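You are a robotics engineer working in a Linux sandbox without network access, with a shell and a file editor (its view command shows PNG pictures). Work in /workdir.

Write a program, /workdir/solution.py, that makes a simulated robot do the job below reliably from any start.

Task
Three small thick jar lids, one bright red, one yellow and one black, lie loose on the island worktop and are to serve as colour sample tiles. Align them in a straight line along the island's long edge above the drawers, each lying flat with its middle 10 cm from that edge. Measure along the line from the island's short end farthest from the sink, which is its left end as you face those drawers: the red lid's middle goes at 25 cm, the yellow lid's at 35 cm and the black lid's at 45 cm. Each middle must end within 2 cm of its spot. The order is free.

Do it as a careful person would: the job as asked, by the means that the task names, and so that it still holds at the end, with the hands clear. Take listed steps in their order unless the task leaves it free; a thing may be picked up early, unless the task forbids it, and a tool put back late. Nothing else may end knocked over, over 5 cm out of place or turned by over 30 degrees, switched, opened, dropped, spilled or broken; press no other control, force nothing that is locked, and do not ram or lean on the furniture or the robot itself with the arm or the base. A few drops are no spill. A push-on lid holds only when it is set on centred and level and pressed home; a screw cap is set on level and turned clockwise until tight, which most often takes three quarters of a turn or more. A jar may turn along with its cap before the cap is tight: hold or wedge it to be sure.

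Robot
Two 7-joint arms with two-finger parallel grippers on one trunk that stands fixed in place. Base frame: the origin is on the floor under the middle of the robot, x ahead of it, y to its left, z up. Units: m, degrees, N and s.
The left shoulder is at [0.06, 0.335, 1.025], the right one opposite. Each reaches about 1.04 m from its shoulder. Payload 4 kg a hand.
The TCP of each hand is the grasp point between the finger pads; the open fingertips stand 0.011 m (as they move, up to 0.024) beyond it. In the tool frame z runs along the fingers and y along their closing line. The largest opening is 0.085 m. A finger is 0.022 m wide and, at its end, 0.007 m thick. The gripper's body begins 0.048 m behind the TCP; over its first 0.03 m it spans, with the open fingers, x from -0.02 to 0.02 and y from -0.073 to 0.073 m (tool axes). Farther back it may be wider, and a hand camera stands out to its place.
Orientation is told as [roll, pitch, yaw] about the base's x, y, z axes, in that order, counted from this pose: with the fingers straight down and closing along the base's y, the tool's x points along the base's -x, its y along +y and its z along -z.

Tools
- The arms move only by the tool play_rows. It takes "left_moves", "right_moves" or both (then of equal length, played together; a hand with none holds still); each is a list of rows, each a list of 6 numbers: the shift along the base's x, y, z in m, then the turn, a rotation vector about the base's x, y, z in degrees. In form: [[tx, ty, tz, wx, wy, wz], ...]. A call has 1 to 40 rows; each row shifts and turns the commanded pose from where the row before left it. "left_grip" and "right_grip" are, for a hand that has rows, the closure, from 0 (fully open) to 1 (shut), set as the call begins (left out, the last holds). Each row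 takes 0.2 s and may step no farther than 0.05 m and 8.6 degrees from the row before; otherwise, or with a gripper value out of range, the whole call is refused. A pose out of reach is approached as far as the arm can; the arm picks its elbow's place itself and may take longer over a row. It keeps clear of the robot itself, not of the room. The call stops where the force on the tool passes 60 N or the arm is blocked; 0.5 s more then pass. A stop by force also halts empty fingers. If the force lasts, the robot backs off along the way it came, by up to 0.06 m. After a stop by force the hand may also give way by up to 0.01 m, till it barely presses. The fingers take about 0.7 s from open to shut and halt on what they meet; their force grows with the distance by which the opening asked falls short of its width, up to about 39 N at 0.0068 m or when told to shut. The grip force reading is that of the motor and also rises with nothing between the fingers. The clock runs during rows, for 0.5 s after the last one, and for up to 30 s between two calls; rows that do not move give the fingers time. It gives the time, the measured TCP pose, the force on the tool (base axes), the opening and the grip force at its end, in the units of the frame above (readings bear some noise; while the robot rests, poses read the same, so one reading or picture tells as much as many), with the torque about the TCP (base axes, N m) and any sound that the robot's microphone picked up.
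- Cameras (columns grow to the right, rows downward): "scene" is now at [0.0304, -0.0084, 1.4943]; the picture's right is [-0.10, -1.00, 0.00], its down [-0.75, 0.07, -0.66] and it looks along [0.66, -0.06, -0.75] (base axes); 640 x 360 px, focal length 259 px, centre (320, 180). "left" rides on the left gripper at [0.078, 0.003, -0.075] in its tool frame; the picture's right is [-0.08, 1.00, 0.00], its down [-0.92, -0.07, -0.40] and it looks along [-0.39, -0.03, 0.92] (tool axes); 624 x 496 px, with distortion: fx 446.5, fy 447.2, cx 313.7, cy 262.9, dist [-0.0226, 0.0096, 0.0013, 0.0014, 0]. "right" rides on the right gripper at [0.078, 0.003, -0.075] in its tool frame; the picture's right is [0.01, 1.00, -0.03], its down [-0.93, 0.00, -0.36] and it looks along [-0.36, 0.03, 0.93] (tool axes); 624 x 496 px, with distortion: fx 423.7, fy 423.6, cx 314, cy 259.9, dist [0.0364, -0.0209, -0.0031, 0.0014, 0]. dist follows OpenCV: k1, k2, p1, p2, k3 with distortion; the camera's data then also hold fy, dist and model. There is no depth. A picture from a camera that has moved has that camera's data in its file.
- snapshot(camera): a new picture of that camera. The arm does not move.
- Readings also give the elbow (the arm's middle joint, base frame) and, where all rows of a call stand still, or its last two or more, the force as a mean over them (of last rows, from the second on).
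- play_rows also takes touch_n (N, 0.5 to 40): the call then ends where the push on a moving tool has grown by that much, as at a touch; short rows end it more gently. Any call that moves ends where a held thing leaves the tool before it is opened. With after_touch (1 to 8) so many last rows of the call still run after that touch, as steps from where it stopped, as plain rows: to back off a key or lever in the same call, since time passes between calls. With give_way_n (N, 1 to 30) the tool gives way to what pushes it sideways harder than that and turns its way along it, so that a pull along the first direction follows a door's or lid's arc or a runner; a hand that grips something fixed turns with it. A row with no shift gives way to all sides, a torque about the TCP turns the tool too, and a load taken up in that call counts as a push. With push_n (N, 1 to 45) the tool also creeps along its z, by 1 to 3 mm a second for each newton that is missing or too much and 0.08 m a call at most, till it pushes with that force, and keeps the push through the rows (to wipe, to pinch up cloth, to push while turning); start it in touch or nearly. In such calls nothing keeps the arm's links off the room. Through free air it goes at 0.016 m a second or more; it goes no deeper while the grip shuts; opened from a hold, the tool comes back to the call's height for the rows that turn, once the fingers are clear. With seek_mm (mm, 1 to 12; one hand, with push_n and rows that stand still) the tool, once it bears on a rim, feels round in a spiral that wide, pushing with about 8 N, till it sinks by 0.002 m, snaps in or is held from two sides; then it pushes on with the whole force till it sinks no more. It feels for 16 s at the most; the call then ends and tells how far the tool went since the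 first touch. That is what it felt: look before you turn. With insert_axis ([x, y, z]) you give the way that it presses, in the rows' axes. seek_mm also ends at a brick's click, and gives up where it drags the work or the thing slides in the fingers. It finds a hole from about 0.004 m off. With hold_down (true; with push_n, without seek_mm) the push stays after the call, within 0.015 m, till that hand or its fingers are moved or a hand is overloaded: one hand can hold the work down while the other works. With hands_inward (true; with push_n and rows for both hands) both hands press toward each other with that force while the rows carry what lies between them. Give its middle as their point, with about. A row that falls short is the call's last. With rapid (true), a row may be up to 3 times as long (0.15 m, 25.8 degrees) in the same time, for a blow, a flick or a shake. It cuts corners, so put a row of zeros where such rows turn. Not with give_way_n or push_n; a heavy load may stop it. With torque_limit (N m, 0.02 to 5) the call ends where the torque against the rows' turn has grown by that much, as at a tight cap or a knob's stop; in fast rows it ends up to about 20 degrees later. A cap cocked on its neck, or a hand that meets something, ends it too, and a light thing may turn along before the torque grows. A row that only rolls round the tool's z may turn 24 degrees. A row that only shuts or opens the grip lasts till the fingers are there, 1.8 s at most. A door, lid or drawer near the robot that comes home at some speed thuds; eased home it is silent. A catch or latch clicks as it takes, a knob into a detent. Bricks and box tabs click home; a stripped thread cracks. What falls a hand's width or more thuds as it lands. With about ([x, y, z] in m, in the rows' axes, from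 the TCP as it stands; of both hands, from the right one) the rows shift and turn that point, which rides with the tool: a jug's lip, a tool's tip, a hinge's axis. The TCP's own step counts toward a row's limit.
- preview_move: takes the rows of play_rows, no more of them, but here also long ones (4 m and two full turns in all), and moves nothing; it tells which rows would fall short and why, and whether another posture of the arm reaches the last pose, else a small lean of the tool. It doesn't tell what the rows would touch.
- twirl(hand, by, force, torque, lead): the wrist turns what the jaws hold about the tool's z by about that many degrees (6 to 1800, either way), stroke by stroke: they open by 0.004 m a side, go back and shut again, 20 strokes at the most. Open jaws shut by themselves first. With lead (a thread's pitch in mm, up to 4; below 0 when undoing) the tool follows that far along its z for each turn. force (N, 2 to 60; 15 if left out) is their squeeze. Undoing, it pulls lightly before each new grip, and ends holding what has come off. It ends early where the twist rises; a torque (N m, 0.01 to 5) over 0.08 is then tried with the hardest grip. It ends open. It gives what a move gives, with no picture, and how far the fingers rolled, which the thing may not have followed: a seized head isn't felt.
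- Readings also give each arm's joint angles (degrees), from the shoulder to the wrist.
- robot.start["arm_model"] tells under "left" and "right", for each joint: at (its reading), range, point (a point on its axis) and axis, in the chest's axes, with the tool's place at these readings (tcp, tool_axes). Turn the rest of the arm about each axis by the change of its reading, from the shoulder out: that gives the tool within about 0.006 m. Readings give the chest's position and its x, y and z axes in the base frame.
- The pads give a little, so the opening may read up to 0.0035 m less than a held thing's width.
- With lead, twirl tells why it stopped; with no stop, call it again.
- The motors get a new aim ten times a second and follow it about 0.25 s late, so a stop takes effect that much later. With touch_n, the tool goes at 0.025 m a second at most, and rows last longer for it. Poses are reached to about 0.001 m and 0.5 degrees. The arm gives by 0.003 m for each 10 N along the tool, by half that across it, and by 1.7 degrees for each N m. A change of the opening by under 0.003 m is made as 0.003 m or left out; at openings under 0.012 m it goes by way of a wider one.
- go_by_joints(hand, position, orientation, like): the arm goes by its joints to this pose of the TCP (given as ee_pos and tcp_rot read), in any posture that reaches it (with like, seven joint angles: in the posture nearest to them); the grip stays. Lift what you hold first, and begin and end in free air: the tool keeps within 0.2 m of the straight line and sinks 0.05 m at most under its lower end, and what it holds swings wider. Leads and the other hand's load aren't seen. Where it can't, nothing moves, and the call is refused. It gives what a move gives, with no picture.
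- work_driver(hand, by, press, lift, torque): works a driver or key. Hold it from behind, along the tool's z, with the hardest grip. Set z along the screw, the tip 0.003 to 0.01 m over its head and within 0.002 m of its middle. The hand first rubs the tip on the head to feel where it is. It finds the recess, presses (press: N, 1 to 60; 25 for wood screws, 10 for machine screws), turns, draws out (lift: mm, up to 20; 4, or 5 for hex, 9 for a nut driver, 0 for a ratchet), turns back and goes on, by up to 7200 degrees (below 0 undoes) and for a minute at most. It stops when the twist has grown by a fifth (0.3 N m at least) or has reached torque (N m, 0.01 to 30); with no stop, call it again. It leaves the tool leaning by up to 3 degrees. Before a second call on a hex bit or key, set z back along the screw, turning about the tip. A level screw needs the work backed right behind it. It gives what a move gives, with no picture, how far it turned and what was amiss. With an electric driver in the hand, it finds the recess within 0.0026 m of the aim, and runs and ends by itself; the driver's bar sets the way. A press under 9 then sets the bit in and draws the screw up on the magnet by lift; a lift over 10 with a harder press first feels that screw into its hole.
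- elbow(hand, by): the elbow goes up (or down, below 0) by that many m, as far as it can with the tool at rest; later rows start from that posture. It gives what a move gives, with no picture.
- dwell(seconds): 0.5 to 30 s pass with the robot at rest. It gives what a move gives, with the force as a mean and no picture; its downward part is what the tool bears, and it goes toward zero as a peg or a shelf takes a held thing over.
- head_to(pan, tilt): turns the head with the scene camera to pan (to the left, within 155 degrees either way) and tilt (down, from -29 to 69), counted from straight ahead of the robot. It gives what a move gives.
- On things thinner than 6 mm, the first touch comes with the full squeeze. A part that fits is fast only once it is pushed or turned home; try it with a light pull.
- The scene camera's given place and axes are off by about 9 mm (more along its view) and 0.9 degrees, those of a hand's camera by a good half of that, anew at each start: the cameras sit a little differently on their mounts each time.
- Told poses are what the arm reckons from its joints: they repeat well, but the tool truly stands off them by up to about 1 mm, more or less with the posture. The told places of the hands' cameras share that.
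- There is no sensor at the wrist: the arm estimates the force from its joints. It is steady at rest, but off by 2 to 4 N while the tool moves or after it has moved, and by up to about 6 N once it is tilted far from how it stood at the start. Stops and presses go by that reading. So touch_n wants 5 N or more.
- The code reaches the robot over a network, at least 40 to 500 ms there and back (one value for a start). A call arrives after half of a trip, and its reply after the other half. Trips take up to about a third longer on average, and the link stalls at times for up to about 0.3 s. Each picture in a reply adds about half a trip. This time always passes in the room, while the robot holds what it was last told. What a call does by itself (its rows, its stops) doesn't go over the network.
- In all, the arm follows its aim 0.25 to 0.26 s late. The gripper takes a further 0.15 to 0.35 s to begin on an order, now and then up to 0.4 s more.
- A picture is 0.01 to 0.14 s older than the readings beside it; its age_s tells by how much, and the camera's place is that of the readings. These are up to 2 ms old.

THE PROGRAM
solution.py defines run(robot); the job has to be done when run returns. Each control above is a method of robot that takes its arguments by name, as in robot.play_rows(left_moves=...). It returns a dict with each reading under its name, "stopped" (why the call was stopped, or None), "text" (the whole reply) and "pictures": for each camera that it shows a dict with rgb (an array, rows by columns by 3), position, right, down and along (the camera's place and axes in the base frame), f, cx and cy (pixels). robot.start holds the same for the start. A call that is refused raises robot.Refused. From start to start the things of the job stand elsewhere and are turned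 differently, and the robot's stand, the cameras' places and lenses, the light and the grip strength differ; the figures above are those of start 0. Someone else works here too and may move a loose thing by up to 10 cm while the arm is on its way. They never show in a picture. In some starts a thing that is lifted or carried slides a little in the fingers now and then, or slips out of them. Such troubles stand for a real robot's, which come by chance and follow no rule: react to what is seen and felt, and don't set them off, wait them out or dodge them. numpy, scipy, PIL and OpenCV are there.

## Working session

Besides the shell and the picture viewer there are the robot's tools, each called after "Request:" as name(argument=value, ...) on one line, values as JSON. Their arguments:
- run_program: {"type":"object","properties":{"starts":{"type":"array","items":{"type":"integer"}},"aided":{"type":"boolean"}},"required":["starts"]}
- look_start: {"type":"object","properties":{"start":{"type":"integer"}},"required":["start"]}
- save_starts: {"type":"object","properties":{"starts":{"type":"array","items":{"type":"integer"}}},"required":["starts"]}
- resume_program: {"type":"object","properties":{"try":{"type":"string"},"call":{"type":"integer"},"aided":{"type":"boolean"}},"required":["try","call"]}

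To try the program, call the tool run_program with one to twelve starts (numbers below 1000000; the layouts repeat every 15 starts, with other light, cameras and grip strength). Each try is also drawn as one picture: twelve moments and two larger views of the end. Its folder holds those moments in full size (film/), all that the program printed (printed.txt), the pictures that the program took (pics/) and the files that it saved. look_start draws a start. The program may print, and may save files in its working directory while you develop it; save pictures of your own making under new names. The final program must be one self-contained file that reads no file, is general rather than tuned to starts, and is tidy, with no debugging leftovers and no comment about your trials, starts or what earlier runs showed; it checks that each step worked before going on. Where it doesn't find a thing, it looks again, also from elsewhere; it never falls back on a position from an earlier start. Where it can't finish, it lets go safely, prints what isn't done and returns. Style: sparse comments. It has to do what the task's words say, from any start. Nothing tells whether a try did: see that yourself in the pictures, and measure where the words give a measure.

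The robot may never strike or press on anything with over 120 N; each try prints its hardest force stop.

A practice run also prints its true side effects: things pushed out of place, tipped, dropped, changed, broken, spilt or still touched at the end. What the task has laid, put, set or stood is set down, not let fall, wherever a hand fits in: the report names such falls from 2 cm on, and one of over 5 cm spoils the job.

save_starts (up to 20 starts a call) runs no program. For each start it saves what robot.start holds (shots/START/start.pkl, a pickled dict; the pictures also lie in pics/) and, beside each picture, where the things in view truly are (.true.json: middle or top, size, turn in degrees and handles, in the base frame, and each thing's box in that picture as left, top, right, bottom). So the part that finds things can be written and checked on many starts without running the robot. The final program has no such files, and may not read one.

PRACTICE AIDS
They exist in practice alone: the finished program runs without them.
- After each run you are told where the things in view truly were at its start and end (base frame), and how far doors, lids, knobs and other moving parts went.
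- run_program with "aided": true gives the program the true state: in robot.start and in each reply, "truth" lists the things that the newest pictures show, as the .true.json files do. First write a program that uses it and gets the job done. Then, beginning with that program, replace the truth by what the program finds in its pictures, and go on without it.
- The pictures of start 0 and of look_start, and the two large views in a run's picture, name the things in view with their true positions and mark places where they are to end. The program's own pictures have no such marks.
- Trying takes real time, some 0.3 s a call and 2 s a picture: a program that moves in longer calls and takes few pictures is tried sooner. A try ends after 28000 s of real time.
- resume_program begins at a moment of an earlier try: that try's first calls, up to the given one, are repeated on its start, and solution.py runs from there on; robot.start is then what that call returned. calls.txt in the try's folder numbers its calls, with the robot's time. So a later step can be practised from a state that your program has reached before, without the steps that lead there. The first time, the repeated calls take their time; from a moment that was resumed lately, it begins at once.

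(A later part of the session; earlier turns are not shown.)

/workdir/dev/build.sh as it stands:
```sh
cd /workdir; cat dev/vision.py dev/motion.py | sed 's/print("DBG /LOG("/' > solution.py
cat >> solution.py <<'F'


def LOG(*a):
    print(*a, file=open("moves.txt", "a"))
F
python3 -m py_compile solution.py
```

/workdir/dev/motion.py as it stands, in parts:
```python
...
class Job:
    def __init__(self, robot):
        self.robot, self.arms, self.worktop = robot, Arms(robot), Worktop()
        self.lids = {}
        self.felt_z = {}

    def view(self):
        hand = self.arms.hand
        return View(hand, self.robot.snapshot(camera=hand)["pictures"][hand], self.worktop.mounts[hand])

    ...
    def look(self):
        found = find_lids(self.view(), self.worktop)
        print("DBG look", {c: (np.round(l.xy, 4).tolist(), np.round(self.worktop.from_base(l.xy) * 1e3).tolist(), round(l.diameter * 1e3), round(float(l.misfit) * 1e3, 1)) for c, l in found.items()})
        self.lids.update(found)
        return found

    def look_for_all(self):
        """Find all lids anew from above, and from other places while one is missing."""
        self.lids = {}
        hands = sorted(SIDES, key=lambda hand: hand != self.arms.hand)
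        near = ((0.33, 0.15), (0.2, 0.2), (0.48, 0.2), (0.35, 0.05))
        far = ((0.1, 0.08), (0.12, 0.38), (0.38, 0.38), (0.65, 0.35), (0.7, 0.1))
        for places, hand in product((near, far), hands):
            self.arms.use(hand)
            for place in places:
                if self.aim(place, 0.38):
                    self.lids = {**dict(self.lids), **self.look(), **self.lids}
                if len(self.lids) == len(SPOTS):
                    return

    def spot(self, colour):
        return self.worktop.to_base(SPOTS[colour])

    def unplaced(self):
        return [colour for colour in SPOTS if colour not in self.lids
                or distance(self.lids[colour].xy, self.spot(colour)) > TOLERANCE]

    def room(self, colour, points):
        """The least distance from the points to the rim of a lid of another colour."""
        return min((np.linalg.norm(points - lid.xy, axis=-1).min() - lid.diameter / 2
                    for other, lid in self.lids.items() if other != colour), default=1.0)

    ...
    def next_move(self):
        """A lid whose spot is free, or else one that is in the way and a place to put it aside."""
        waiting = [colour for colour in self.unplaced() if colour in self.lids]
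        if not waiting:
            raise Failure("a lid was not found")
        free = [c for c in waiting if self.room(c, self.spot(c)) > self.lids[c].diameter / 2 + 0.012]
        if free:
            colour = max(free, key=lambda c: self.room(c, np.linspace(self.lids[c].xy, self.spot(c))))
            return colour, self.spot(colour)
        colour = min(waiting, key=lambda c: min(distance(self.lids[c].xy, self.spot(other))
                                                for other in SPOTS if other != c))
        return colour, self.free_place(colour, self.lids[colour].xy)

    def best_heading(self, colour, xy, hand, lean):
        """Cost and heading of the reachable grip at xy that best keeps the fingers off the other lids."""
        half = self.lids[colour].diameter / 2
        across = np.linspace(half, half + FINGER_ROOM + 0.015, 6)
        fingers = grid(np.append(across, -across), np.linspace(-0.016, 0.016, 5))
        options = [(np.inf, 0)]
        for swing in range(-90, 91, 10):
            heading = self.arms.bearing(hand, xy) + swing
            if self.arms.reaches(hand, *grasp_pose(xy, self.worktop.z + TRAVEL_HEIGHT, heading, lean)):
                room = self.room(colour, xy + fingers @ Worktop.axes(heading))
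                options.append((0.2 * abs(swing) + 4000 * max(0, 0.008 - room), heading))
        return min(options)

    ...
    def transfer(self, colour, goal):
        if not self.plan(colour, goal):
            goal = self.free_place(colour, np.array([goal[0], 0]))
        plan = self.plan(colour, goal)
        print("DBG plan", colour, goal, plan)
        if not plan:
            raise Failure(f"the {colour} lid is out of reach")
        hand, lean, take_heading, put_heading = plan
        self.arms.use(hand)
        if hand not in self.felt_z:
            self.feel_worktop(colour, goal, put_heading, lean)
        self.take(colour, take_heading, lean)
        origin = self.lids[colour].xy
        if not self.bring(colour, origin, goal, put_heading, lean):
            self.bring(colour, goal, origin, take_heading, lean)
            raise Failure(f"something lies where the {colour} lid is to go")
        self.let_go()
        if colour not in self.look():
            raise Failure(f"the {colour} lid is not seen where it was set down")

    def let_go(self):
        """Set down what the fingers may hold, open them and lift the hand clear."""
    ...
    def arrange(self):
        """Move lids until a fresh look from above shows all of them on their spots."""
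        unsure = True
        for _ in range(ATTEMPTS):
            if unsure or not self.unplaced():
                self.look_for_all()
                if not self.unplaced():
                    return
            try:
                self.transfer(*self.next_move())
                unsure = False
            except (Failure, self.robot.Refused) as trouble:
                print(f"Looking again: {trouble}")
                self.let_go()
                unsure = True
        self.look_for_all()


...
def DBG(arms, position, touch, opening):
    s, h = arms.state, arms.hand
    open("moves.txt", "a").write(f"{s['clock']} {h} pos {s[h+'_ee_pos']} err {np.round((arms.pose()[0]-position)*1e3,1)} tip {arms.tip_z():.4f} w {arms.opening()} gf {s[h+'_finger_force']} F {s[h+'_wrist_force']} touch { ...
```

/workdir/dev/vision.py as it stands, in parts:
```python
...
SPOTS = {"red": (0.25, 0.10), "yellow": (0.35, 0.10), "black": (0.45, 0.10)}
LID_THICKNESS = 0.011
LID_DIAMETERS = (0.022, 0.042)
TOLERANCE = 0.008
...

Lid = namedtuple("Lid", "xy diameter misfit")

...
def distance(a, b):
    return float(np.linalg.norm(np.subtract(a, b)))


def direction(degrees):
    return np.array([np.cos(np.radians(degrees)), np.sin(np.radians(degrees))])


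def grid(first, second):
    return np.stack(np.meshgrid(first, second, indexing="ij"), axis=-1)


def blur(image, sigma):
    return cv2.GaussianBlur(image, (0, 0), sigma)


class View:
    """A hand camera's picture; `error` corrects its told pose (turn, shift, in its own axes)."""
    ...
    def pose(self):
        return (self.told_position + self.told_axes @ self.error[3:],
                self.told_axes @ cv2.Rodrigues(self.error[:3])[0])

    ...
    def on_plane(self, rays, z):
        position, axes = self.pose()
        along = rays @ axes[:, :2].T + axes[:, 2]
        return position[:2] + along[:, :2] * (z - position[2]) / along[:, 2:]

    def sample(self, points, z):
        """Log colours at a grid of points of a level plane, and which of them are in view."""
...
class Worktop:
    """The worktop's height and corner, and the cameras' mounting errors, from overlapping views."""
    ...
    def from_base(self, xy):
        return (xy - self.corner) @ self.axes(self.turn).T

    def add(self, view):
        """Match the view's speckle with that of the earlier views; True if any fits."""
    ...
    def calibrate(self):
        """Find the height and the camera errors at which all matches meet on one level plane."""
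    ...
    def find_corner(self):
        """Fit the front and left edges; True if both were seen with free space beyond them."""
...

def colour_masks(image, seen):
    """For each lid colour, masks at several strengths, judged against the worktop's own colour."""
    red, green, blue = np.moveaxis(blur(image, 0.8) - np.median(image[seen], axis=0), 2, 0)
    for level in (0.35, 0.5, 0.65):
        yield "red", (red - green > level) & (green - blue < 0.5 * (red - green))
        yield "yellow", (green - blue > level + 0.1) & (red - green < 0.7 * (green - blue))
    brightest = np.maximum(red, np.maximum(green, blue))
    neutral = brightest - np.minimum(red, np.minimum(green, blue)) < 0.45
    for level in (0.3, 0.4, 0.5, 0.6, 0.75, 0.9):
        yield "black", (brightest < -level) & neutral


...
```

View /workdir/dev/m.png

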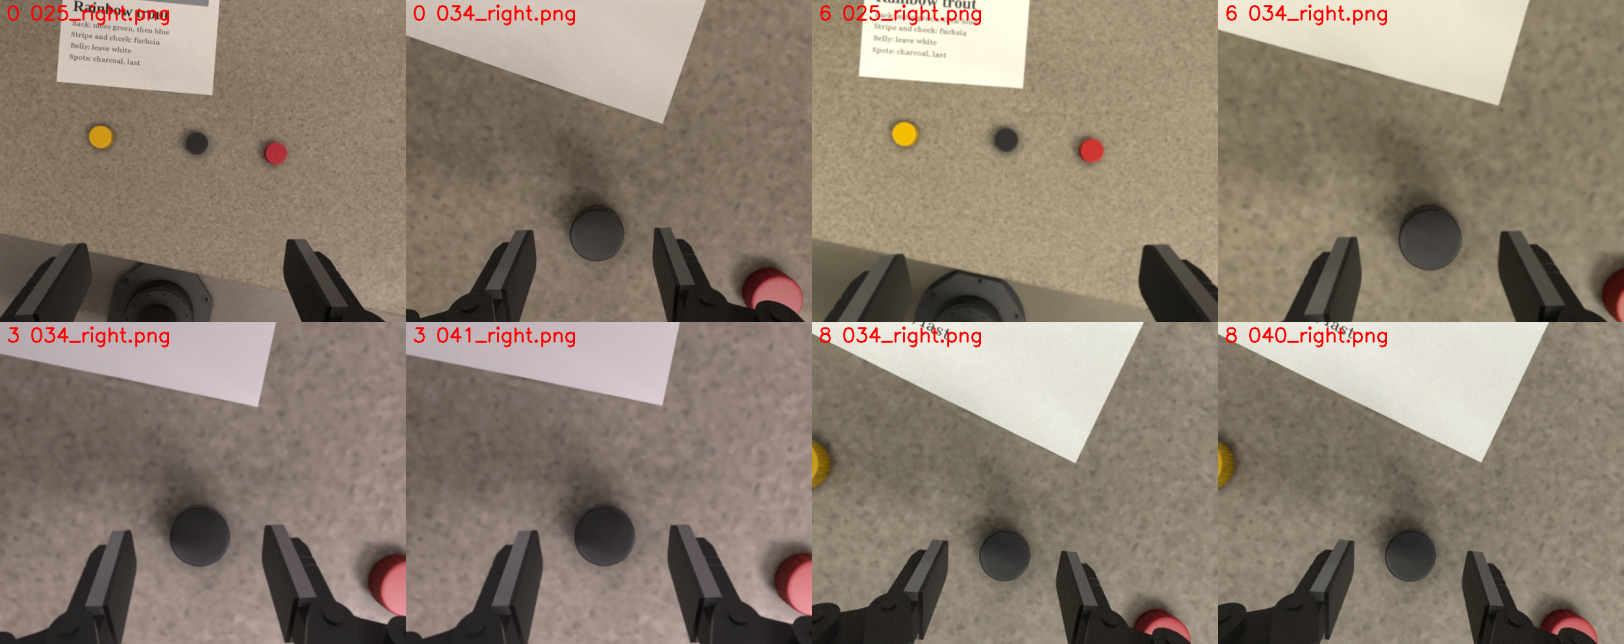

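```bash
cd /workdir; python3 - <<'E'
s=open('dev/vision.py').read()
s=s[:s.index('def colour_masks')]
s=s.replace('LID_DIAMETERS = (0.022, 0.042)','LID_RADII_MM = range(12, 20)').replace('"xy diameter misfit"','"xy diameter score"')
s+='''def edge_maps(image, seen, normals):
    """For each normal, how clearly the colour steps across it, from 0 to 1."""
    first, second = np.gradient(blur(image, 0.7), axis=(0, 1))
    aa, ab, bb = ((a * b).sum(axis=2) for a, b in ((first, first), (first, second), (second, second)))
    grain = 2 * float(np.median(np.sqrt(aa + bb)[seen])) + 0.01
    for a, b in normals.astype(np.float32):
        across = a * a * aa + 2 * a * b * ab + b * b * bb
        step = np.maximum(np.sqrt(np.abs(across)) - 1.5 * np.sqrt(np.abs(aa + bb - across)), 0)
        yield step / (step + grain) * seen


def colour_name(face):
    """Name a lid's face from its log colours relative to the worktop."""
    red, green, blue = middle = np.median(face, axis=0)
    if np.percentile(np.abs(face - middle)[:, 0], 85) > 0.25:
        return None
    if red - green > 0.25 and green - blue < 0.6 * (red - green):
        return "red"
    if green - blue > 0.25 and red - green > -0.2:
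        return "yellow"
    return "black" if middle.mean() < -0.12 else None


def find_lids(view, worktop):
    """The clearest flat-lying disc of each colour on the worktop, found by its round rim."""
    middle = view.on_plane(np.zeros((1, 2)), worktop.z)[0]
    span = np.arange(-400, 400) * 0.001
    points = middle + grid(span, span)
    usable = view.sample(points, worktop.z + LID_THICKNESS)[1] & (worktop.from_base(points).min(axis=2) > -0.015)
    if usable.sum() < 5000:
        return {}
    crop = np.ix_(usable.any(axis=1), usable.any(axis=0))
    points, usable = points[crop], usable[crop]
    top, foot = (view.sample(points, worktop.z + height)[0] for height in (LID_THICKNESS, 0))
    to_eye = view.pose()[0][:2] - points
    normals = direction(np.arange(0, 360, 12)).T
    scores = np.zeros((len(LID_RADII_MM), *usable.shape), np.float32)
    for normal, *edges in zip(normals, edge_maps(top, usable, normals), edge_maps(foot, usable, normals)):
        # On the side toward the camera the lid's foot shows as well as its top.
        edge = np.maximum(edges[0], 0.8 * edges[1] * (to_eye @ normal > 0))
        for score, radius in zip(scores, LID_RADII_MM):
            shift = np.column_stack([np.eye(2), -radius * normal[::-1]])
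            score += cv2.warpAffine(edge, shift, edge.shape[::-1]) / len(normals)
    best = scores.max(axis=0)
    peaks = (best > 0.3) & (best == cv2.dilate(best, np.ones((25, 25)))) & usable
    ground = np.median(top[usable], axis=0)
    lids = {}
    for peak in sorted(zip(*np.nonzero(peaks)), key=lambda peak: -best[peak]):
        radius = LID_RADII_MM[scores[:, peak[0], peak[1]].argmax()] * 0.001
        colour = colour_name(top[np.linalg.norm(points - points[peak], axis=2) < 0.8 * radius] - ground)
        CAND.append((points[peak], radius, best[peak], colour, top[np.linalg.norm(points - points[peak], axis=2) < 0.8 * radius] - ground))  # DBG
        if colour:
            lids.setdefault(colour, Lid(points[peak], 2 * radius, best[peak]))
    return lids
CAND = []  # DBG
'''
open('dev/vision.py','w').write(s)
E
cat > dev/load.py <<'E'
import glob,json,os,pickle,sys,numpy as np,cv2
sys.path.insert(0,'dev')
import vision
from vision import *
def views(d):
    out=[]
    for f in sorted(glob.glob(d+'/pics/*.png')):
        n=os.path.basename(f)[:-4]
        if n.startswith('000') or 'scene' in n: continue
        p=json.load(open(f[:-4]+'.json')); p['rgb']=cv2.imread(f)[:,:,::-1]
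        v=View(n.split('_')[1],p,np.zeros(6)); v.name=f; out.append(v)
    return out
def load(d,n=7):
    V=views(d); W=Worktop(); c='dev/cache_'+os.path.basename(d)+'.pkl'
    if not os.path.exists(c):
        for v in V[:n]: W.add(v)
        W.calibrate(); assert W.find_corner()
        pickle.dump((W.mounts,W.z,W.corner,W.turn),open(c,'wb'))
    W.mounts,W.z,W.corner,W.turn=pickle.load(open(c,'rb'))
    for v in V: v.error=W.mounts[v.camera]
    return V,W
E
cat > dev/t3.py <<'E'
from load import *
import time
np.set_printoptions(precision=2,suppress=True,linewidth=200)
known={'red':[(.4255,.189),(.25,.1)],'yellow':[(.1855,.159),(.35,.1),(.362,.097)],'black':[(.3155,.179),(.45,.098)]}
good={c:[] for c in known}; bad=[]
for d in sorted(glob.glob('runs/003_*'))+sorted(glob.glob('runs/004_*')):
    V,W=load(d,8 if '003' in d else 7)
    for v in V[:22]:
        CAND.clear(); t=time.time(); find_lids(v,W); t=time.time()-t
        for xy,r,s,c,face in CAND:
            uv=W.from_base(xy)
            e,k=min((distance(uv,p),k) for k in known for p in known[k])
            m=np.median(face,0); sp=np.percentile(np.abs(face-m)[:,0],85)
            if e<.008:
                good[k].append((e*1e3,r*1e3,s,*m,sp))
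                if c!=k or s<.5 or e>.003: print('weak',v.name,k,c,'e%.1f r%.0f s%.2f'%(e*1e3,r*1e3,s),m,'%.2f'%sp)
            else: bad.append((s,v.name,c,uv,m,sp))
for k,g in good.items(): print(k,len(g)); print(np.percentile(g,[0,5,50,95,100],axis=0))
bad.sort(key=lambda b:-b[0]); print(len(bad),t)
for b in bad[:6]: print(b)
for b in [b for b in bad if b[2]][:8]: print(b)
E
python3 dev/t3.py
```

```text
weak runs/003_start10/pics/016_left.png yellow yellow e7.2 r14 s0.41 [ 0.39  0.32 -0.87] 0.17
weak runs/003_start10/pics/025_right.png black black e3.0 r16 s0.57 [-1.1  -1.06 -0.96] 0.05
weak runs/003_start11/pics/009_left.png black black e5.2 r14 s0.41 [-0.75 -0.71 -0.59] 0.04
weak runs/003_start17/pics/009_left.png yellow yellow e3.1 r14 s0.43 [ 0.29  0.16 -0.91] 0.01
weak runs/003_start17/pics/018_left.png black black e3.0 r16 s0.59 [-1.17 -1.12 -1.02] 0.04
weak runs/003_start19/pics/006_left.png black black e3.5 r16 s0.81 [-0.87 -0.83 -0.77] 0.05
weak runs/003_start19/pics/011_left.png red None e5.1 r12 s0.34 [-0.65 -0.6  -0.55] 0.65
weak runs/003_start3/pics/023_right.png yellow yellow e3.0 r16 s0.62 [ 0.16  0.03 -1.46] 0.01
weak runs/003_start3/pics/025_right.png red red e3.5 r16 s0.53 [ 0.09 -0.77 -0.66] 0.02
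weak runs/003_start4/pics/018_left.png red red e5.0 r15 s0.48 [ 0.16 -0.56 -0.38] 0.01
weak runs/003_start4/pics/018_left.png yellow yellow e7.2 r15 s0.47 [ 0.16  0.13 -1.08] 0.01
weak runs/003_start5/pics/006_left.png black black e3.0 r16 s0.80 [-0.87 -0.83 -0.73] 0.03
weak runs/003_start5/pics/009_left.png yellow yellow e3.7 r15 s0.53 [ 0.28  0.2  -0.79] 0.01
weak runs/003_start6/pics/006_left.png black black e3.4 r16 s0.78 [-0.73 -0.68 -0.56] 0.05
weak runs/003_start6/pics/006_left.png red None e6.9 r15 s0.50 [ 0.35 -0.65 -0.59] 0.33
weak runs/003_start8/pics/016_left.png black black e4.2 r15 s0.55 [-0.79 -0.73 -0.62] 0.06
weak runs/003_start8/pics/022_right.png black black e3.7 r16 s0.81 [-1.11 -1.08 -0.98] 0.06
weak runs/003_start9/pics/016_left.png yellow yellow e4.1 r15 s0.55 [ 0.4  0.3 -1.1] 0.02
weak runs/004_start0/pics/014_left.png yellow yellow e1.4 r14 s0.49 [ 0.43  0.28 -0.92] 0.01
weak runs/004_start0/pics/034_right.png red None e1.1 r14 s0.54 [ 0.37 -0.03  0.11] 1.70
weak runs/004_start0/pics/041_right.png red None e2.1 r14 s0.54 [ 0.37 -0.02  0.12] 1.70
weak runs/004_start0/pics/047_right.png red None e1.6 r14 s0.52 [ 0.36 -0.04  0.1 ] 1.71
weak runs/004_start0/pics/053_right.png red None e1.6 r15 s0.54 [ 0.37 -0.02  0.12] 1.68
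weak runs/004_start0/pics/053_right.png red None e8.0 r12 s0.33 [ 0.01  0.01 -0.  ] 0.05
weak runs/004_start0/pics/059_right.png red None e1.6 r14 s0.53 [ 0.36 -0.04  0.1 ] 1.72
weak runs/004_start0/pics/065_right.png red None e2.3 r14 s0.54 [ 0.36 -0.03  0.11] 1.70
weak runs/004_start0/pics/071_right.png red None e2.1 r14 s0.55 [ 0.36 -0.02  0.12] 1.70
weak runs/004_start3/pics/023_right.png yellow yellow e6.3 r15 s0.51 [ 0.17  0.02 -1.39] 0.02
weak runs/004_start3/pics/074_left.png red red e2.7 r15 s0.41 [ 0.21 -0.75 -0.46] 0.02
weak runs/004_start3/pics/097_right.png yellow None e1.8 r13 s0.48 [ 0.51  0.43 -0.04] 1.59
weak runs/004_start6/pics/014_left.png yellow yellow e6.2 r15 s0.50 [ 0.4   0.3  -1.31] 0.10
weak runs/004_start6/pics/016_left.png yellow yellow e7.4 r13 s0.41 [ 0.44  0.33 -1.1 ] 0.03
weak runs/004_start6/pics/044_right.png red red e3.3 r15 s0.78 [ 0.22 -0.94 -0.85] 0.01
weak runs/004_start6/pics/051_right.png red red e3.4 r15 s0.79 [ 0.22 -0.94 -0.84] 0.01
weak runs/004_start6/pics/057_right.png red red e3.5 r15 s0.79 [ 0.22 -0.94 -0.84] 0.01
weak runs/004_start6/pics/064_right.png red red e3.4 r15 s0.78 [ 0.22 -0.94 -0.85] 0.01
weak runs/004_start8/pics/016_left.png yellow yellow e5.5 r14 s0.38 [ 0.32  0.35 -0.76] 0.00
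weak runs/004_start8/pics/025_right.png yellow yellow e3.8 r15 s0.78 [ 0.37  0.2  -1.59] 0.01
weak runs/004_start8/pics/038_right.png yellow yellow e3.4 r15 s0.77 [ 0.37  0.2  -1.58] 0.01
weak runs/004_start8/pics/040_right.png red None e0.9 r14 s0.38 [-1.16 -1.17 -1.11] 1.52
weak runs/004_start8/pics/044_right.png yellow yellow e3.9 r15 s0.78 [ 0.37  0.2  -1.57] 0.01
weak runs/004_start8/pics/046_right.png red None e1.1 r14 s0.38 [-1.16 -1.16 -1.11] 1.49
weak runs/004_start8/pics/080_left.png black black e7.2 r19 s0.33 [-0.96 -0.92 -0.85] 0.14
weak runs/004_start8/pics/092_left.png red red e3.5 r16 s0.75 [ 0.16 -0.71 -0.69] 0.01
weak runs/004_start8/pics/094_left.png black None e7.7 r15 s0.51 [-0.28 -0.24 -0.14] 1.13
weak runs/004_start8/pics/096_left.png red red e6.1 r17 s0.60 [ 0.14 -0.97 -0.96] 0.03
red 98
[[ 0.37 12.    0.33 -1.16 -1.17 -1.11  0.  ]
 [ 0.61 14.    0.47  0.06 -1.02 -0.86  0.01]
 [ 1.63 15.    0.74  0.2  -0.8  -0.61  0.01]
 [ 3.76 16.    0.79  0.36 -0.03  0.11  1.7 ]
 [ 7.97 17.    0.79  0.37  0.01  0.12  1.72]]
yellow 119
[[ 0.12 13.    0.38  0.13 -0.05 -2.85  0.  ]
 [ 0.34 13.    0.49  0.19  0.08 -2.74  0.  ]
 [ 1.19 15.    0.77  0.36  0.21 -1.11  0.01]
 [ 4.22 15.    0.89  0.44  0.32 -0.56  0.03]
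 [ 7.44 16.    0.89  0.51  0.43 -0.04  1.59]]
black 116
[[ 0.23 14.    0.33 -1.23 -1.17 -1.06  0.02]
 [ 0.6  15.    0.58 -1.14 -1.09 -1.    0.02]
 [ 1.52 15.    0.8  -0.98 -0.93 -0.83  0.04]
 [ 3.44 16.    0.83 -0.57 -0.52 -0.41  0.2 ]
 [ 7.71 19.    0.83 -0.28 -0.24 -0.13  1.13]]
681 0.7021701335906982
(np.float32(0.5009414), 'runs/004_start8/pics/006_left.png', None, array([0.58, 0.02]), array([-1.57, -1.52, -1.45], dtype=float32), np.float32(0.26279855))
(np.float32(0.49025455), 'runs/004_start0/pics/053_right.png', None, array([0.41, 0.19]), array([-0.55, -0.79, -0.72], dtype=float32), np.float32(0.9096775))
(np.float32(0.4896328), 'runs/004_start6/pics/006_left.png', 'black', array([0.29, 0.08]), array([-1.3 , -1.28, -1.2 ], dtype=float32), np.float32(0.061213065))
(np.float32(0.48759848), 'runs/003_start8/pics/011_left.png', 'black', array([0.47, 0.03]), array([-1.56, -1.5 , -1.43], dtype=float32), np.float32(0.2303824))
(np.float32(0.48437837), 'runs/004_start0/pics/041_right.png', None, array([0.41, 0.19]), array([-0.54, -0.79, -0.73], dtype=float32), np.float32(0.90862226))
(np.float32(0.4764986), 'runs/003_start0/pics/006_left.png', None, array([0.13, 0.33]), array([0.41, 0.47, 0.56], dtype=float32), np.float32(0.74887526))
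(np.float32(0.4896328), 'runs/004_start6/pics/006_left.png', 'black', array([0.29, 0.08]), array([-1.3 , -1.28, -1.2 ], dtype=float32), np.float32(0.061213065))
(np.float32(0.48759848), 'runs/003_start8/pics/011_left.png', 'black', array([0.47, 0.03]), array([-1.56, -1.5 , -1.43], dtype=float32), np.float32(0.2303824))
(np.float32(0.45173082), 'runs/004_start3/pics/006_left.png', 'black', array([0.39, 0.03]), array([-1.3 , -1.26, -1.23], dtype=float32), np.float32(0.063609116))
(np.float32(0.44879344), 'runs/003_start8/pics/006_left.png', 'black', array([0.13, 0.  ]), array([-1.06, -1.03, -0.97], dtype=float32), np.float32(0.041170795))
(np.float32(0.44622672), 'runs/004_start6/pics/038_right.png', 'black', array([0.52, 0.08]), array([-1.39, -1.37, -1.34], dtype=float32), np.float32(0.049045425))
(np.float32(0.44474074), 'runs/004_start6/pics/064_right.png', 'black', array([0.53, 0.07]), array([-1.39, -1.38, -1.34], dtype=float32), np.float32(0.0494061))
(np.float32(0.44353834), 'runs/004_start0/pics/020_right.png', 'black', array([0.32, 0.17]), array([-1.09, -1.04, -0.94], dtype=float32), np.float32(0.12277508))
(np.float32(0.44272006), 'runs/004_start8/pics/009_left.png', 'black', array([0.14, 0.03]), array([-0.97, -0.93, -0.87], dtype=float32), np.float32(0.029862221))
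```

```bash
cd /workdir; python3 - <<'E'
s=open('dev/vision.py').read()
s=s.replace("np.ones((25, 25)))) & usable","np.ones((25, 25)))) & whole").replace("    best = scores.max(axis=0)\n","    best = scores.max(axis=0)\n    whole = cv2.distanceTransform(np.pad(np.uint8(usable), 1), cv2.DIST_L2, 3)[1:-1, 1:-1] > max(LID_RADII_MM)\n")
s=s.replace("0.8 * edges[1]","FW * edges[1]")+"import os; FW=float(os.environ.get('FW',.5))  # DBG\n"
open('dev/vision.py','w').write(s)
s=open('dev/t3.py').read()
s=s.replace("                good[k].append","                if c==k and s>.55: good[k].append").replace("c!=k or s<.5 or e>.003","c==k and (s<.66 or e>.003)").replace("bad[:6]","bad[:2]").replace("[:8]","[:3]")
open('dev/t3.py','w').write(s)
E
(FW=0 python3 dev/t3.py > /tmp/a.txt &  FW=.5 python3 dev/t3.py > /tmp/b.txt; wait); cat /tmp/a.txt; echo ======; cat /tmp/b.txt
```

```text
weak runs/003_start0/pics/006_left.png red red e3.7 r16 s0.75 [ 0.3  -0.72 -0.55] 0.01
weak runs/003_start0/pics/016_left.png black black e3.7 r16 s0.69 [-0.6  -0.54 -0.42] 0.07
weak runs/003_start0/pics/019_left.png black black e4.5 r17 s0.77 [-1.14 -1.1  -0.99] 0.04
weak runs/003_start17/pics/006_left.png red red e3.1 r16 s0.74 [ 0.2  -0.73 -0.47] 0.01
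weak runs/003_start17/pics/025_right.png red red e3.8 r16 s0.71 [ 0.07 -0.78 -0.69] 0.02
weak runs/003_start19/pics/006_left.png black black e3.5 r16 s0.81 [-0.87 -0.83 -0.77] 0.05
weak runs/003_start19/pics/006_left.png red red e4.6 r16 s0.71 [ 0.18 -0.71 -0.42] 0.03
weak runs/003_start19/pics/023_right.png red red e3.1 r16 s0.70 [ 0.07 -0.85 -0.6 ] 0.02
weak runs/003_start19/pics/025_right.png red red e3.0 r16 s0.72 [ 0.09 -0.79 -0.54] 0.02
weak runs/003_start2/pics/025_right.png red red e3.0 r16 s0.74 [ 0.16 -0.88 -0.57] 0.01
weak runs/003_start3/pics/006_left.png red red e3.4 r16 s0.72 [ 0.21 -0.73 -0.45] 0.01
weak runs/003_start5/pics/006_left.png black black e3.0 r16 s0.80 [-0.87 -0.83 -0.73] 0.03
weak runs/003_start5/pics/018_left.png black black e3.3 r16 s0.75 [-0.96 -0.92 -0.81] 0.07
weak runs/003_start6/pics/006_left.png black black e3.4 r16 s0.78 [-0.73 -0.68 -0.56] 0.05
weak runs/003_start8/pics/011_left.png black black e3.4 r17 s0.73 [-0.69 -0.64 -0.53] 0.06
weak runs/003_start8/pics/022_right.png black black e3.7 r16 s0.81 [-1.11 -1.08 -0.98] 0.06
weak runs/003_start8/pics/025_right.png black black e3.8 r17 s0.77 [-1.14 -1.1  -0.99] 0.08
weak runs/003_start9/pics/018_left.png black black e3.4 r17 s0.77 [-1.06 -1.   -0.9 ] 0.07
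weak runs/004_start0/pics/006_left.png black black e4.1 r16 s0.77 [-0.75 -0.71 -0.6 ] 0.03
weak runs/004_start6/pics/020_right.png red red e3.1 r16 s0.78 [ 0.2  -1.01 -0.91] 0.01
weak runs/004_start6/pics/023_right.png red red e4.5 r16 s0.76 [ 0.23 -0.78 -0.69] 0.01
weak runs/004_start6/pics/044_right.png red red e3.3 r15 s0.78 [ 0.22 -0.94 -0.85] 0.01
weak runs/004_start6/pics/051_right.png red red e3.4 r15 s0.79 [ 0.22 -0.94 -0.84] 0.01
weak runs/004_start6/pics/057_right.png red red e3.5 r15 s0.79 [ 0.22 -0.94 -0.84] 0.01
weak runs/004_start6/pics/064_right.png red red e3.4 r15 s0.78 [ 0.22 -0.94 -0.85] 0.01
weak runs/004_start8/pics/009_left.png yellow yellow e4.5 r16 s0.77 [ 0.2   0.18 -1.47] 0.00
weak runs/004_start8/pics/020_right.png black black e3.8 r17 s0.77 [-1.13 -1.08 -0.98] 0.07
weak runs/004_start8/pics/023_right.png yellow yellow e4.8 r16 s0.77 [ 0.34  0.16 -1.73] 0.02
weak runs/004_start8/pics/025_right.png yellow yellow e3.8 r15 s0.78 [ 0.37  0.2  -1.59] 0.01
weak runs/004_start8/pics/038_right.png yellow yellow e3.4 r15 s0.77 [ 0.37  0.2  -1.58] 0.01
weak runs/004_start8/pics/044_right.png yellow yellow e3.9 r15 s0.78 [ 0.37  0.2  -1.57] 0.01
weak runs/004_start8/pics/080_left.png black black e7.2 r19 s0.33 [-0.96 -0.92 -0.85] 0.14
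weak runs/004_start8/pics/092_left.png red red e3.5 r16 s0.75 [ 0.16 -0.71 -0.69] 0.01
weak runs/004_start8/pics/094_left.png red red e3.6 r16 s0.69 [ 0.18 -0.3  -0.24] 0.00
red 80
[[ 0.37 14.    0.69  0.06 -1.06 -0.93  0.  ]
 [ 0.62 14.95  0.7   0.07 -0.99 -0.85  0.01]
 [ 1.96 15.    0.74  0.2  -0.84 -0.63  0.01]
 [ 3.62 16.    0.79  0.25 -0.59 -0.42  0.02]
 [ 4.57 16.    0.79  0.31 -0.3  -0.24  0.19]]
yellow 101
[[ 0.12 13.    0.68  0.13 -0.05 -2.85  0.  ]
 [ 0.34 13.    0.74  0.2   0.09 -2.76  0.  ]
 [ 1.08 15.    0.77  0.35  0.21 -1.15  0.01]
 [ 2.69 15.    0.89  0.44  0.29 -0.57  0.02]
 [ 4.83 16.    0.89  0.51  0.4  -0.34  0.13]]
black 104
[[ 0.23 15.    0.68 -1.23 -1.17 -1.06  0.02]
 [ 0.61 15.    0.7  -1.14 -1.09 -0.99  0.02]
 [ 1.63 16.    0.8  -0.98 -0.94 -0.83  0.05]
 [ 3.63 16.    0.83 -0.59 -0.54 -0.44  0.2 ]
 [ 4.47 17.    0.83 -0.4  -0.34 -0.24  0.21]]
430 0.5570523738861084
(np.float32(0.5080543), 'runs/004_start0/pics/059_right.png', None, array([0.42, 0.19]), array([ 0.23, -0.36, -0.18], dtype=float32), np.float32(1.0192595))
(np.float32(0.5069034), 'runs/004_start0/pics/034_right.png', None, array([0.42, 0.19]), array([ 0.2 , -0.41, -0.24], dtype=float32), np.float32(0.9813781))
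(np.float32(0.48832014), 'runs/004_start6/pics/006_left.png', 'black', array([0.29, 0.08]), array([-1.3 , -1.28, -1.2 ], dtype=float32), np.float32(0.061213065))
(np.float32(0.47842574), 'runs/003_start8/pics/011_left.png', 'black', array([0.47, 0.03]), array([-1.56, -1.5 , -1.43], dtype=float32), np.float32(0.2303824))
(np.float32(0.4488945), 'runs/004_start3/pics/006_left.png', 'black', array([0.39, 0.03]), array([-1.3 , -1.26, -1.23], dtype=float32), np.float32(0.063609116))
======
weak runs/003_start0/pics/006_left.png red red e3.7 r16 s0.75 [ 0.3  -0.72 -0.55] 0.01
weak runs/003_start0/pics/019_left.png black black e4.5 r17 s0.77 [-1.14 -1.1  -0.99] 0.04
weak runs/003_start17/pics/006_left.png red red e3.1 r16 s0.74 [ 0.2  -0.73 -0.47] 0.01
weak runs/003_start17/pics/025_right.png red red e3.8 r16 s0.71 [ 0.07 -0.78 -0.69] 0.02
weak runs/003_start19/pics/006_left.png black black e3.5 r16 s0.81 [-0.87 -0.83 -0.77] 0.05
weak runs/003_start19/pics/023_right.png red red e3.1 r16 s0.70 [ 0.07 -0.85 -0.6 ] 0.02
weak runs/003_start19/pics/025_right.png red red e3.0 r16 s0.72 [ 0.09 -0.79 -0.54] 0.02
weak runs/003_start2/pics/025_right.png red red e3.0 r16 s0.74 [ 0.16 -0.88 -0.57] 0.01
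weak runs/003_start5/pics/006_left.png black black e3.0 r16 s0.80 [-0.87 -0.83 -0.73] 0.03
weak runs/003_start6/pics/006_left.png black black e3.4 r16 s0.78 [-0.73 -0.68 -0.56] 0.05
weak runs/003_start8/pics/022_right.png black black e3.7 r16 s0.81 [-1.11 -1.08 -0.98] 0.06
weak runs/003_start8/pics/025_right.png black black e3.8 r17 s0.77 [-1.14 -1.1  -0.99] 0.08
weak runs/003_start9/pics/018_left.png black black e3.4 r17 s0.77 [-1.06 -1.   -0.9 ] 0.07
weak runs/004_start0/pics/006_left.png black black e4.1 r16 s0.77 [-0.75 -0.71 -0.6 ] 0.03
weak runs/004_start6/pics/020_right.png red red e3.1 r16 s0.78 [ 0.2  -1.01 -0.91] 0.01
weak runs/004_start6/pics/023_right.png red red e4.5 r16 s0.76 [ 0.23 -0.78 -0.69] 0.01
weak runs/004_start6/pics/044_right.png red red e3.3 r15 s0.78 [ 0.22 -0.94 -0.85] 0.01
weak runs/004_start6/pics/051_right.png red red e3.4 r15 s0.79 [ 0.22 -0.94 -0.84] 0.01
weak runs/004_start6/pics/057_right.png red red e3.5 r15 s0.79 [ 0.22 -0.94 -0.84] 0.01
weak runs/004_start6/pics/064_right.png red red e3.4 r15 s0.78 [ 0.22 -0.94 -0.85] 0.01
weak runs/004_start8/pics/009_left.png yellow yellow e4.5 r16 s0.77 [ 0.2   0.18 -1.47] 0.00
weak runs/004_start8/pics/020_right.png black black e3.8 r17 s0.77 [-1.13 -1.08 -0.98] 0.07
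weak runs/004_start8/pics/023_right.png yellow yellow e4.8 r16 s0.77 [ 0.34  0.16 -1.73] 0.02
weak runs/004_start8/pics/025_right.png yellow yellow e3.8 r15 s0.78 [ 0.37  0.2  -1.59] 0.01
weak runs/004_start8/pics/038_right.png yellow yellow e3.4 r15 s0.77 [ 0.37  0.2  -1.58] 0.01
weak runs/004_start8/pics/044_right.png yellow yellow e3.9 r15 s0.78 [ 0.37  0.2  -1.57] 0.01
weak runs/004_start8/pics/080_left.png black black e7.2 r19 s0.33 [-0.96 -0.92 -0.85] 0.14
weak runs/004_start8/pics/092_left.png red red e3.5 r16 s0.75 [ 0.16 -0.71 -0.69] 0.01
red 80
[[ 0.37 15.    0.69  0.06 -1.06 -0.93  0.  ]
 [ 0.53 15.    0.71  0.07 -0.99 -0.85  0.01]
 [ 1.93 15.    0.74  0.2  -0.84 -0.63  0.01]
 [ 3.47 16.    0.79  0.25 -0.59 -0.41  0.02]
 [ 4.54 16.    0.79  0.31 -0.29 -0.24  0.19]]
yellow 101
[[ 0.12 13.    0.68  0.13 -0.05 -2.85  0.  ]
 [ 0.34 13.    0.75  0.2   0.09 -2.76  0.  ]
 [ 1.08 15.    0.77  0.35  0.21 -1.15  0.01]
 [ 2.69 15.    0.89  0.44  0.29 -0.57  0.02]
 [ 4.83 16.    0.89  0.51  0.4  -0.34  0.13]]
black 104
[[ 0.23 15.    0.7  -1.23 -1.17 -1.06  0.02]
 [ 0.62 15.    0.71 -1.14 -1.09 -0.99  0.02]
 [ 1.59 16.    0.8  -0.98 -0.94 -0.83  0.04]
 [ 3.47 16.    0.83 -0.58 -0.53 -0.44  0.2 ]
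 [ 4.47 17.    0.83 -0.39 -0.33 -0.23  0.21]]
448 0.681164026260376
(np.float32(0.49760586), 'runs/004_start8/pics/006_left.png', None, array([0.58, 0.02]), array([-1.57, -1.52, -1.45], dtype=float32), np.float32(0.26279855))
(np.float32(0.49025455), 'runs/004_start0/pics/053_right.png', None, array([0.41, 0.19]), array([-0.55, -0.79, -0.72], dtype=float32), np.float32(0.9096775))
(np.float32(0.48914054), 'runs/004_start6/pics/006_left.png', 'black', array([0.29, 0.08]), array([-1.3 , -1.28, -1.2 ], dtype=float32), np.float32(0.061213065))
(np.float32(0.4841587), 'runs/003_start8/pics/011_left.png', 'black', array([0.47, 0.03]), array([-1.56, -1.5 , -1.43], dtype=float32), np.float32(0.2303824))
(np.float32(0.44941127), 'runs/004_start3/pics/006_left.png', 'black', array([0.39, 0.03]), array([-1.3 , -1.26, -1.23], dtype=float32), np.float32(0.063609116))
```

```bash
cd /workdir; python3 - <<'E'
s=open('dev/vision.py').read()
i=s.index('def find_lids')
s=s[:i]+'''def find_lids(view, worktop):
    """The clearest flat-lying disc of each colour on the worktop, found by its round rim."""
    span = np.arange(-400, 400) * 0.001
    points = view.on_plane(np.zeros((1, 2)), worktop.z)[0] + grid(span, span)
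    image, seen = view.sample(points, worktop.z + FW * LID_THICKNESS)
    seen &= worktop.from_base(points).min(axis=2) > -0.02
    if seen.sum() < 5000:
        return {}
    crop = np.ix_(seen.any(axis=1), seen.any(axis=0))
    points, image, seen = points[crop], image[crop], seen[crop]
    normals = direction(np.arange(0, 360, 12)).T
    scores = np.zeros((len(LID_RADII_MM), *seen.shape), np.float32)
    for normal, edge in zip(normals, edge_maps(image, seen, normals)):
        for score, radius in zip(scores, LID_RADII_MM):
            shift = np.column_stack([np.eye(2), -radius * normal[::-1]])
            score += cv2.warpAffine(edge, shift, edge.shape[::-1]) / len(normals)
    best = scores.max(axis=0)
    inset = cv2.distanceTransform(np.pad(np.uint8(seen), 1), cv2.DIST_L2, 3)[1:-1, 1:-1]
    peaks = (best > 0.6) & (best == cv2.dilate(best, np.ones((25, 25)))) & (inset > max(LID_RADII_MM))
    ground = np.median(image[seen], axis=0)
    lids = {}
    for row, col in sorted(zip(*np.nonzero(peaks)), key=lambda peak: -best[peak]):
        radius = LID_RADII_MM[scores[:, row, col].argmax()] * 0.001
        face = np.linalg.norm(points - points[row, col], axis=2) < 0.8 * radius
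        colour = colour_name(image[face] - ground)
        CAND.append((points[row, col], radius, best[row, col], colour, image[face] - ground))  # DBG
        if colour:
            lids.setdefault(colour, Lid(points[row, col], 2 * radius, best[row, col]))
    return lids
CAND = []  # DBG
import os; FW=float(os.environ.get('FW',.5))  # DBG
'''
s=s.replace("85) > 0.25","85) > 0.4")
open('dev/vision.py','w').write(s)
s=open('dev/t3.py').read()
s=s.replace("e>.003","e>.004")
open('dev/t3.py','w').write(s)
E
(FW=.5 python3 dev/t3.py > /tmp/a.txt &  FW=.75 python3 dev/t3.py > /tmp/b.txt; wait); cat /tmp/a.txt; echo ======; cat /tmp/b.txt
```

```text
weak runs/003_start11/pics/023_right.png yellow yellow e5.5 r15 s0.76 [ 0.28  0.09 -1.61] 0.01
weak runs/003_start3/pics/018_left.png black black e4.0 r15 s0.75 [-1.13 -1.08 -0.99] 0.02
weak runs/004_start3/pics/084_left.png black black e4.9 r15 s0.73 [-0.39 -0.33 -0.22] 0.04
weak runs/004_start8/pics/014_left.png yellow yellow e4.7 r15 s0.79 [ 0.34  0.31 -0.75] 0.00
red 80
[[ 0.21 15.    0.69  0.06 -1.06 -0.93  0.  ]
 [ 0.57 15.    0.71  0.07 -0.99 -0.85  0.01]
 [ 1.36 16.    0.74  0.2  -0.84 -0.63  0.01]
 [ 2.88 16.    0.78  0.25 -0.59 -0.41  0.02]
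 [ 3.98 17.    0.79  0.32 -0.3  -0.24  0.2 ]]
yellow 101
[[ 0.14 13.    0.7   0.13 -0.04 -2.85  0.  ]
 [ 0.52 13.    0.75  0.2   0.08 -2.76  0.  ]
 [ 1.43 15.    0.78  0.36  0.21 -1.15  0.01]
 [ 3.53 16.    0.89  0.44  0.3  -0.57  0.02]
 [ 5.5  16.    0.89  0.51  0.39 -0.34  0.13]]
black 105
[[ 0.11 15.    0.67 -1.23 -1.18 -1.07  0.02]
 [ 0.32 15.    0.7  -1.14 -1.09 -0.99  0.02]
 [ 0.98 16.    0.8  -0.98 -0.94 -0.83  0.04]
 [ 2.91 17.    0.83 -0.58 -0.53 -0.43  0.2 ]
 [ 4.85 17.    0.83 -0.39 -0.33 -0.22  0.21]]
0 0.36684203147888184
======
red 80
[[ 0.05 14.    0.69  0.06 -1.06 -0.93  0.  ]
 [ 0.37 15.    0.71  0.07 -0.99 -0.85  0.01]
 [ 1.42 15.    0.74  0.2  -0.84 -0.63  0.01]
 [ 2.41 16.    0.78  0.25 -0.59 -0.41  0.02]
 [ 3.14 16.    0.79  0.32 -0.29 -0.24  0.21]]
yellow 101
[[ 0.14 13.    0.69  0.13 -0.04 -2.86  0.  ]
 [ 0.35 13.    0.74  0.2   0.08 -2.75  0.  ]
 [ 1.16 15.    0.78  0.36  0.21 -1.15  0.01]
 [ 2.16 16.    0.89  0.44  0.3  -0.57  0.02]
 [ 3.27 16.    0.89  0.51  0.39 -0.34  0.13]]
black 105
[[ 0.36 15.    0.7  -1.23 -1.17 -1.06  0.02]
 [ 0.54 15.    0.71 -1.13 -1.09 -0.99  0.02]
 [ 1.22 16.    0.8  -0.98 -0.93 -0.83  0.04]
 [ 2.33 17.    0.83 -0.58 -0.54 -0.43  0.2 ]
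 [ 3.46 17.    0.83 -0.39 -0.33 -0.22  0.21]]
0 0.48944854736328125
```

```bash
cd /workdir; python3 - <<'E'
s=open('dev/vision.py').read()
s=''.join(l for l in s.splitlines(True) if '# DBG' not in l)
s=s.replace("FW * LID_THICKNESS","RIM_HEIGHT").replace("LID_THICKNESS = 0.011","RIM_HEIGHT = 0.008")
open('dev/vision.py','w').write(s)
s=open('dev/motion.py').read()
s=s.replace("round(float(l.misfit) * 1e3, 1)","round(float(l.score), 2)")
s=s.replace("self.lids = {**dict(self.lids), **self.look(), **self.lids}","self.look()")
s=s.replace("        self.felt_z = {}\n","        self.felt_z = {}\n        self.misses = dict.fromkeys(SPOTS, 0)\n")
s=s.replace('''            colour = max(free, key=lambda c: self.room(c, np.linspace(self.lids[c].xy, self.spot(c))))
''','''            colour = max(free, key=lambda c: (-self.misses[c], self.room(c, np.linspace(self.lids[c].xy, self.spot(c)))))
''')
s=s.replace('''        options = [(np.inf, 0)]
''','''        liked = (0, 0, 30, -30, 60, -60)[self.misses[colour] % 6]
        options = [(np.inf, 0)]
''').replace("0.2 * abs(swing)","0.2 * abs(swing - liked)")
s=s.replace('''                self.look_for_all()
                if not self.unplaced():
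                    return
            try:
                self.transfer(*self.next_move())
''','''                self.look_for_all()
                if not self.unplaced():
                    return
            colour, goal = self.next_move()
            try:
                self.transfer(colour, goal)
''').replace('''                self.let_go()
                unsure = True''','''                self.misses[colour] += 1
                self.let_go()
                unsure = True''')
open('dev/motion.py','w').write(s)
E
bash dev/build.sh
```

```text
(no output)
```

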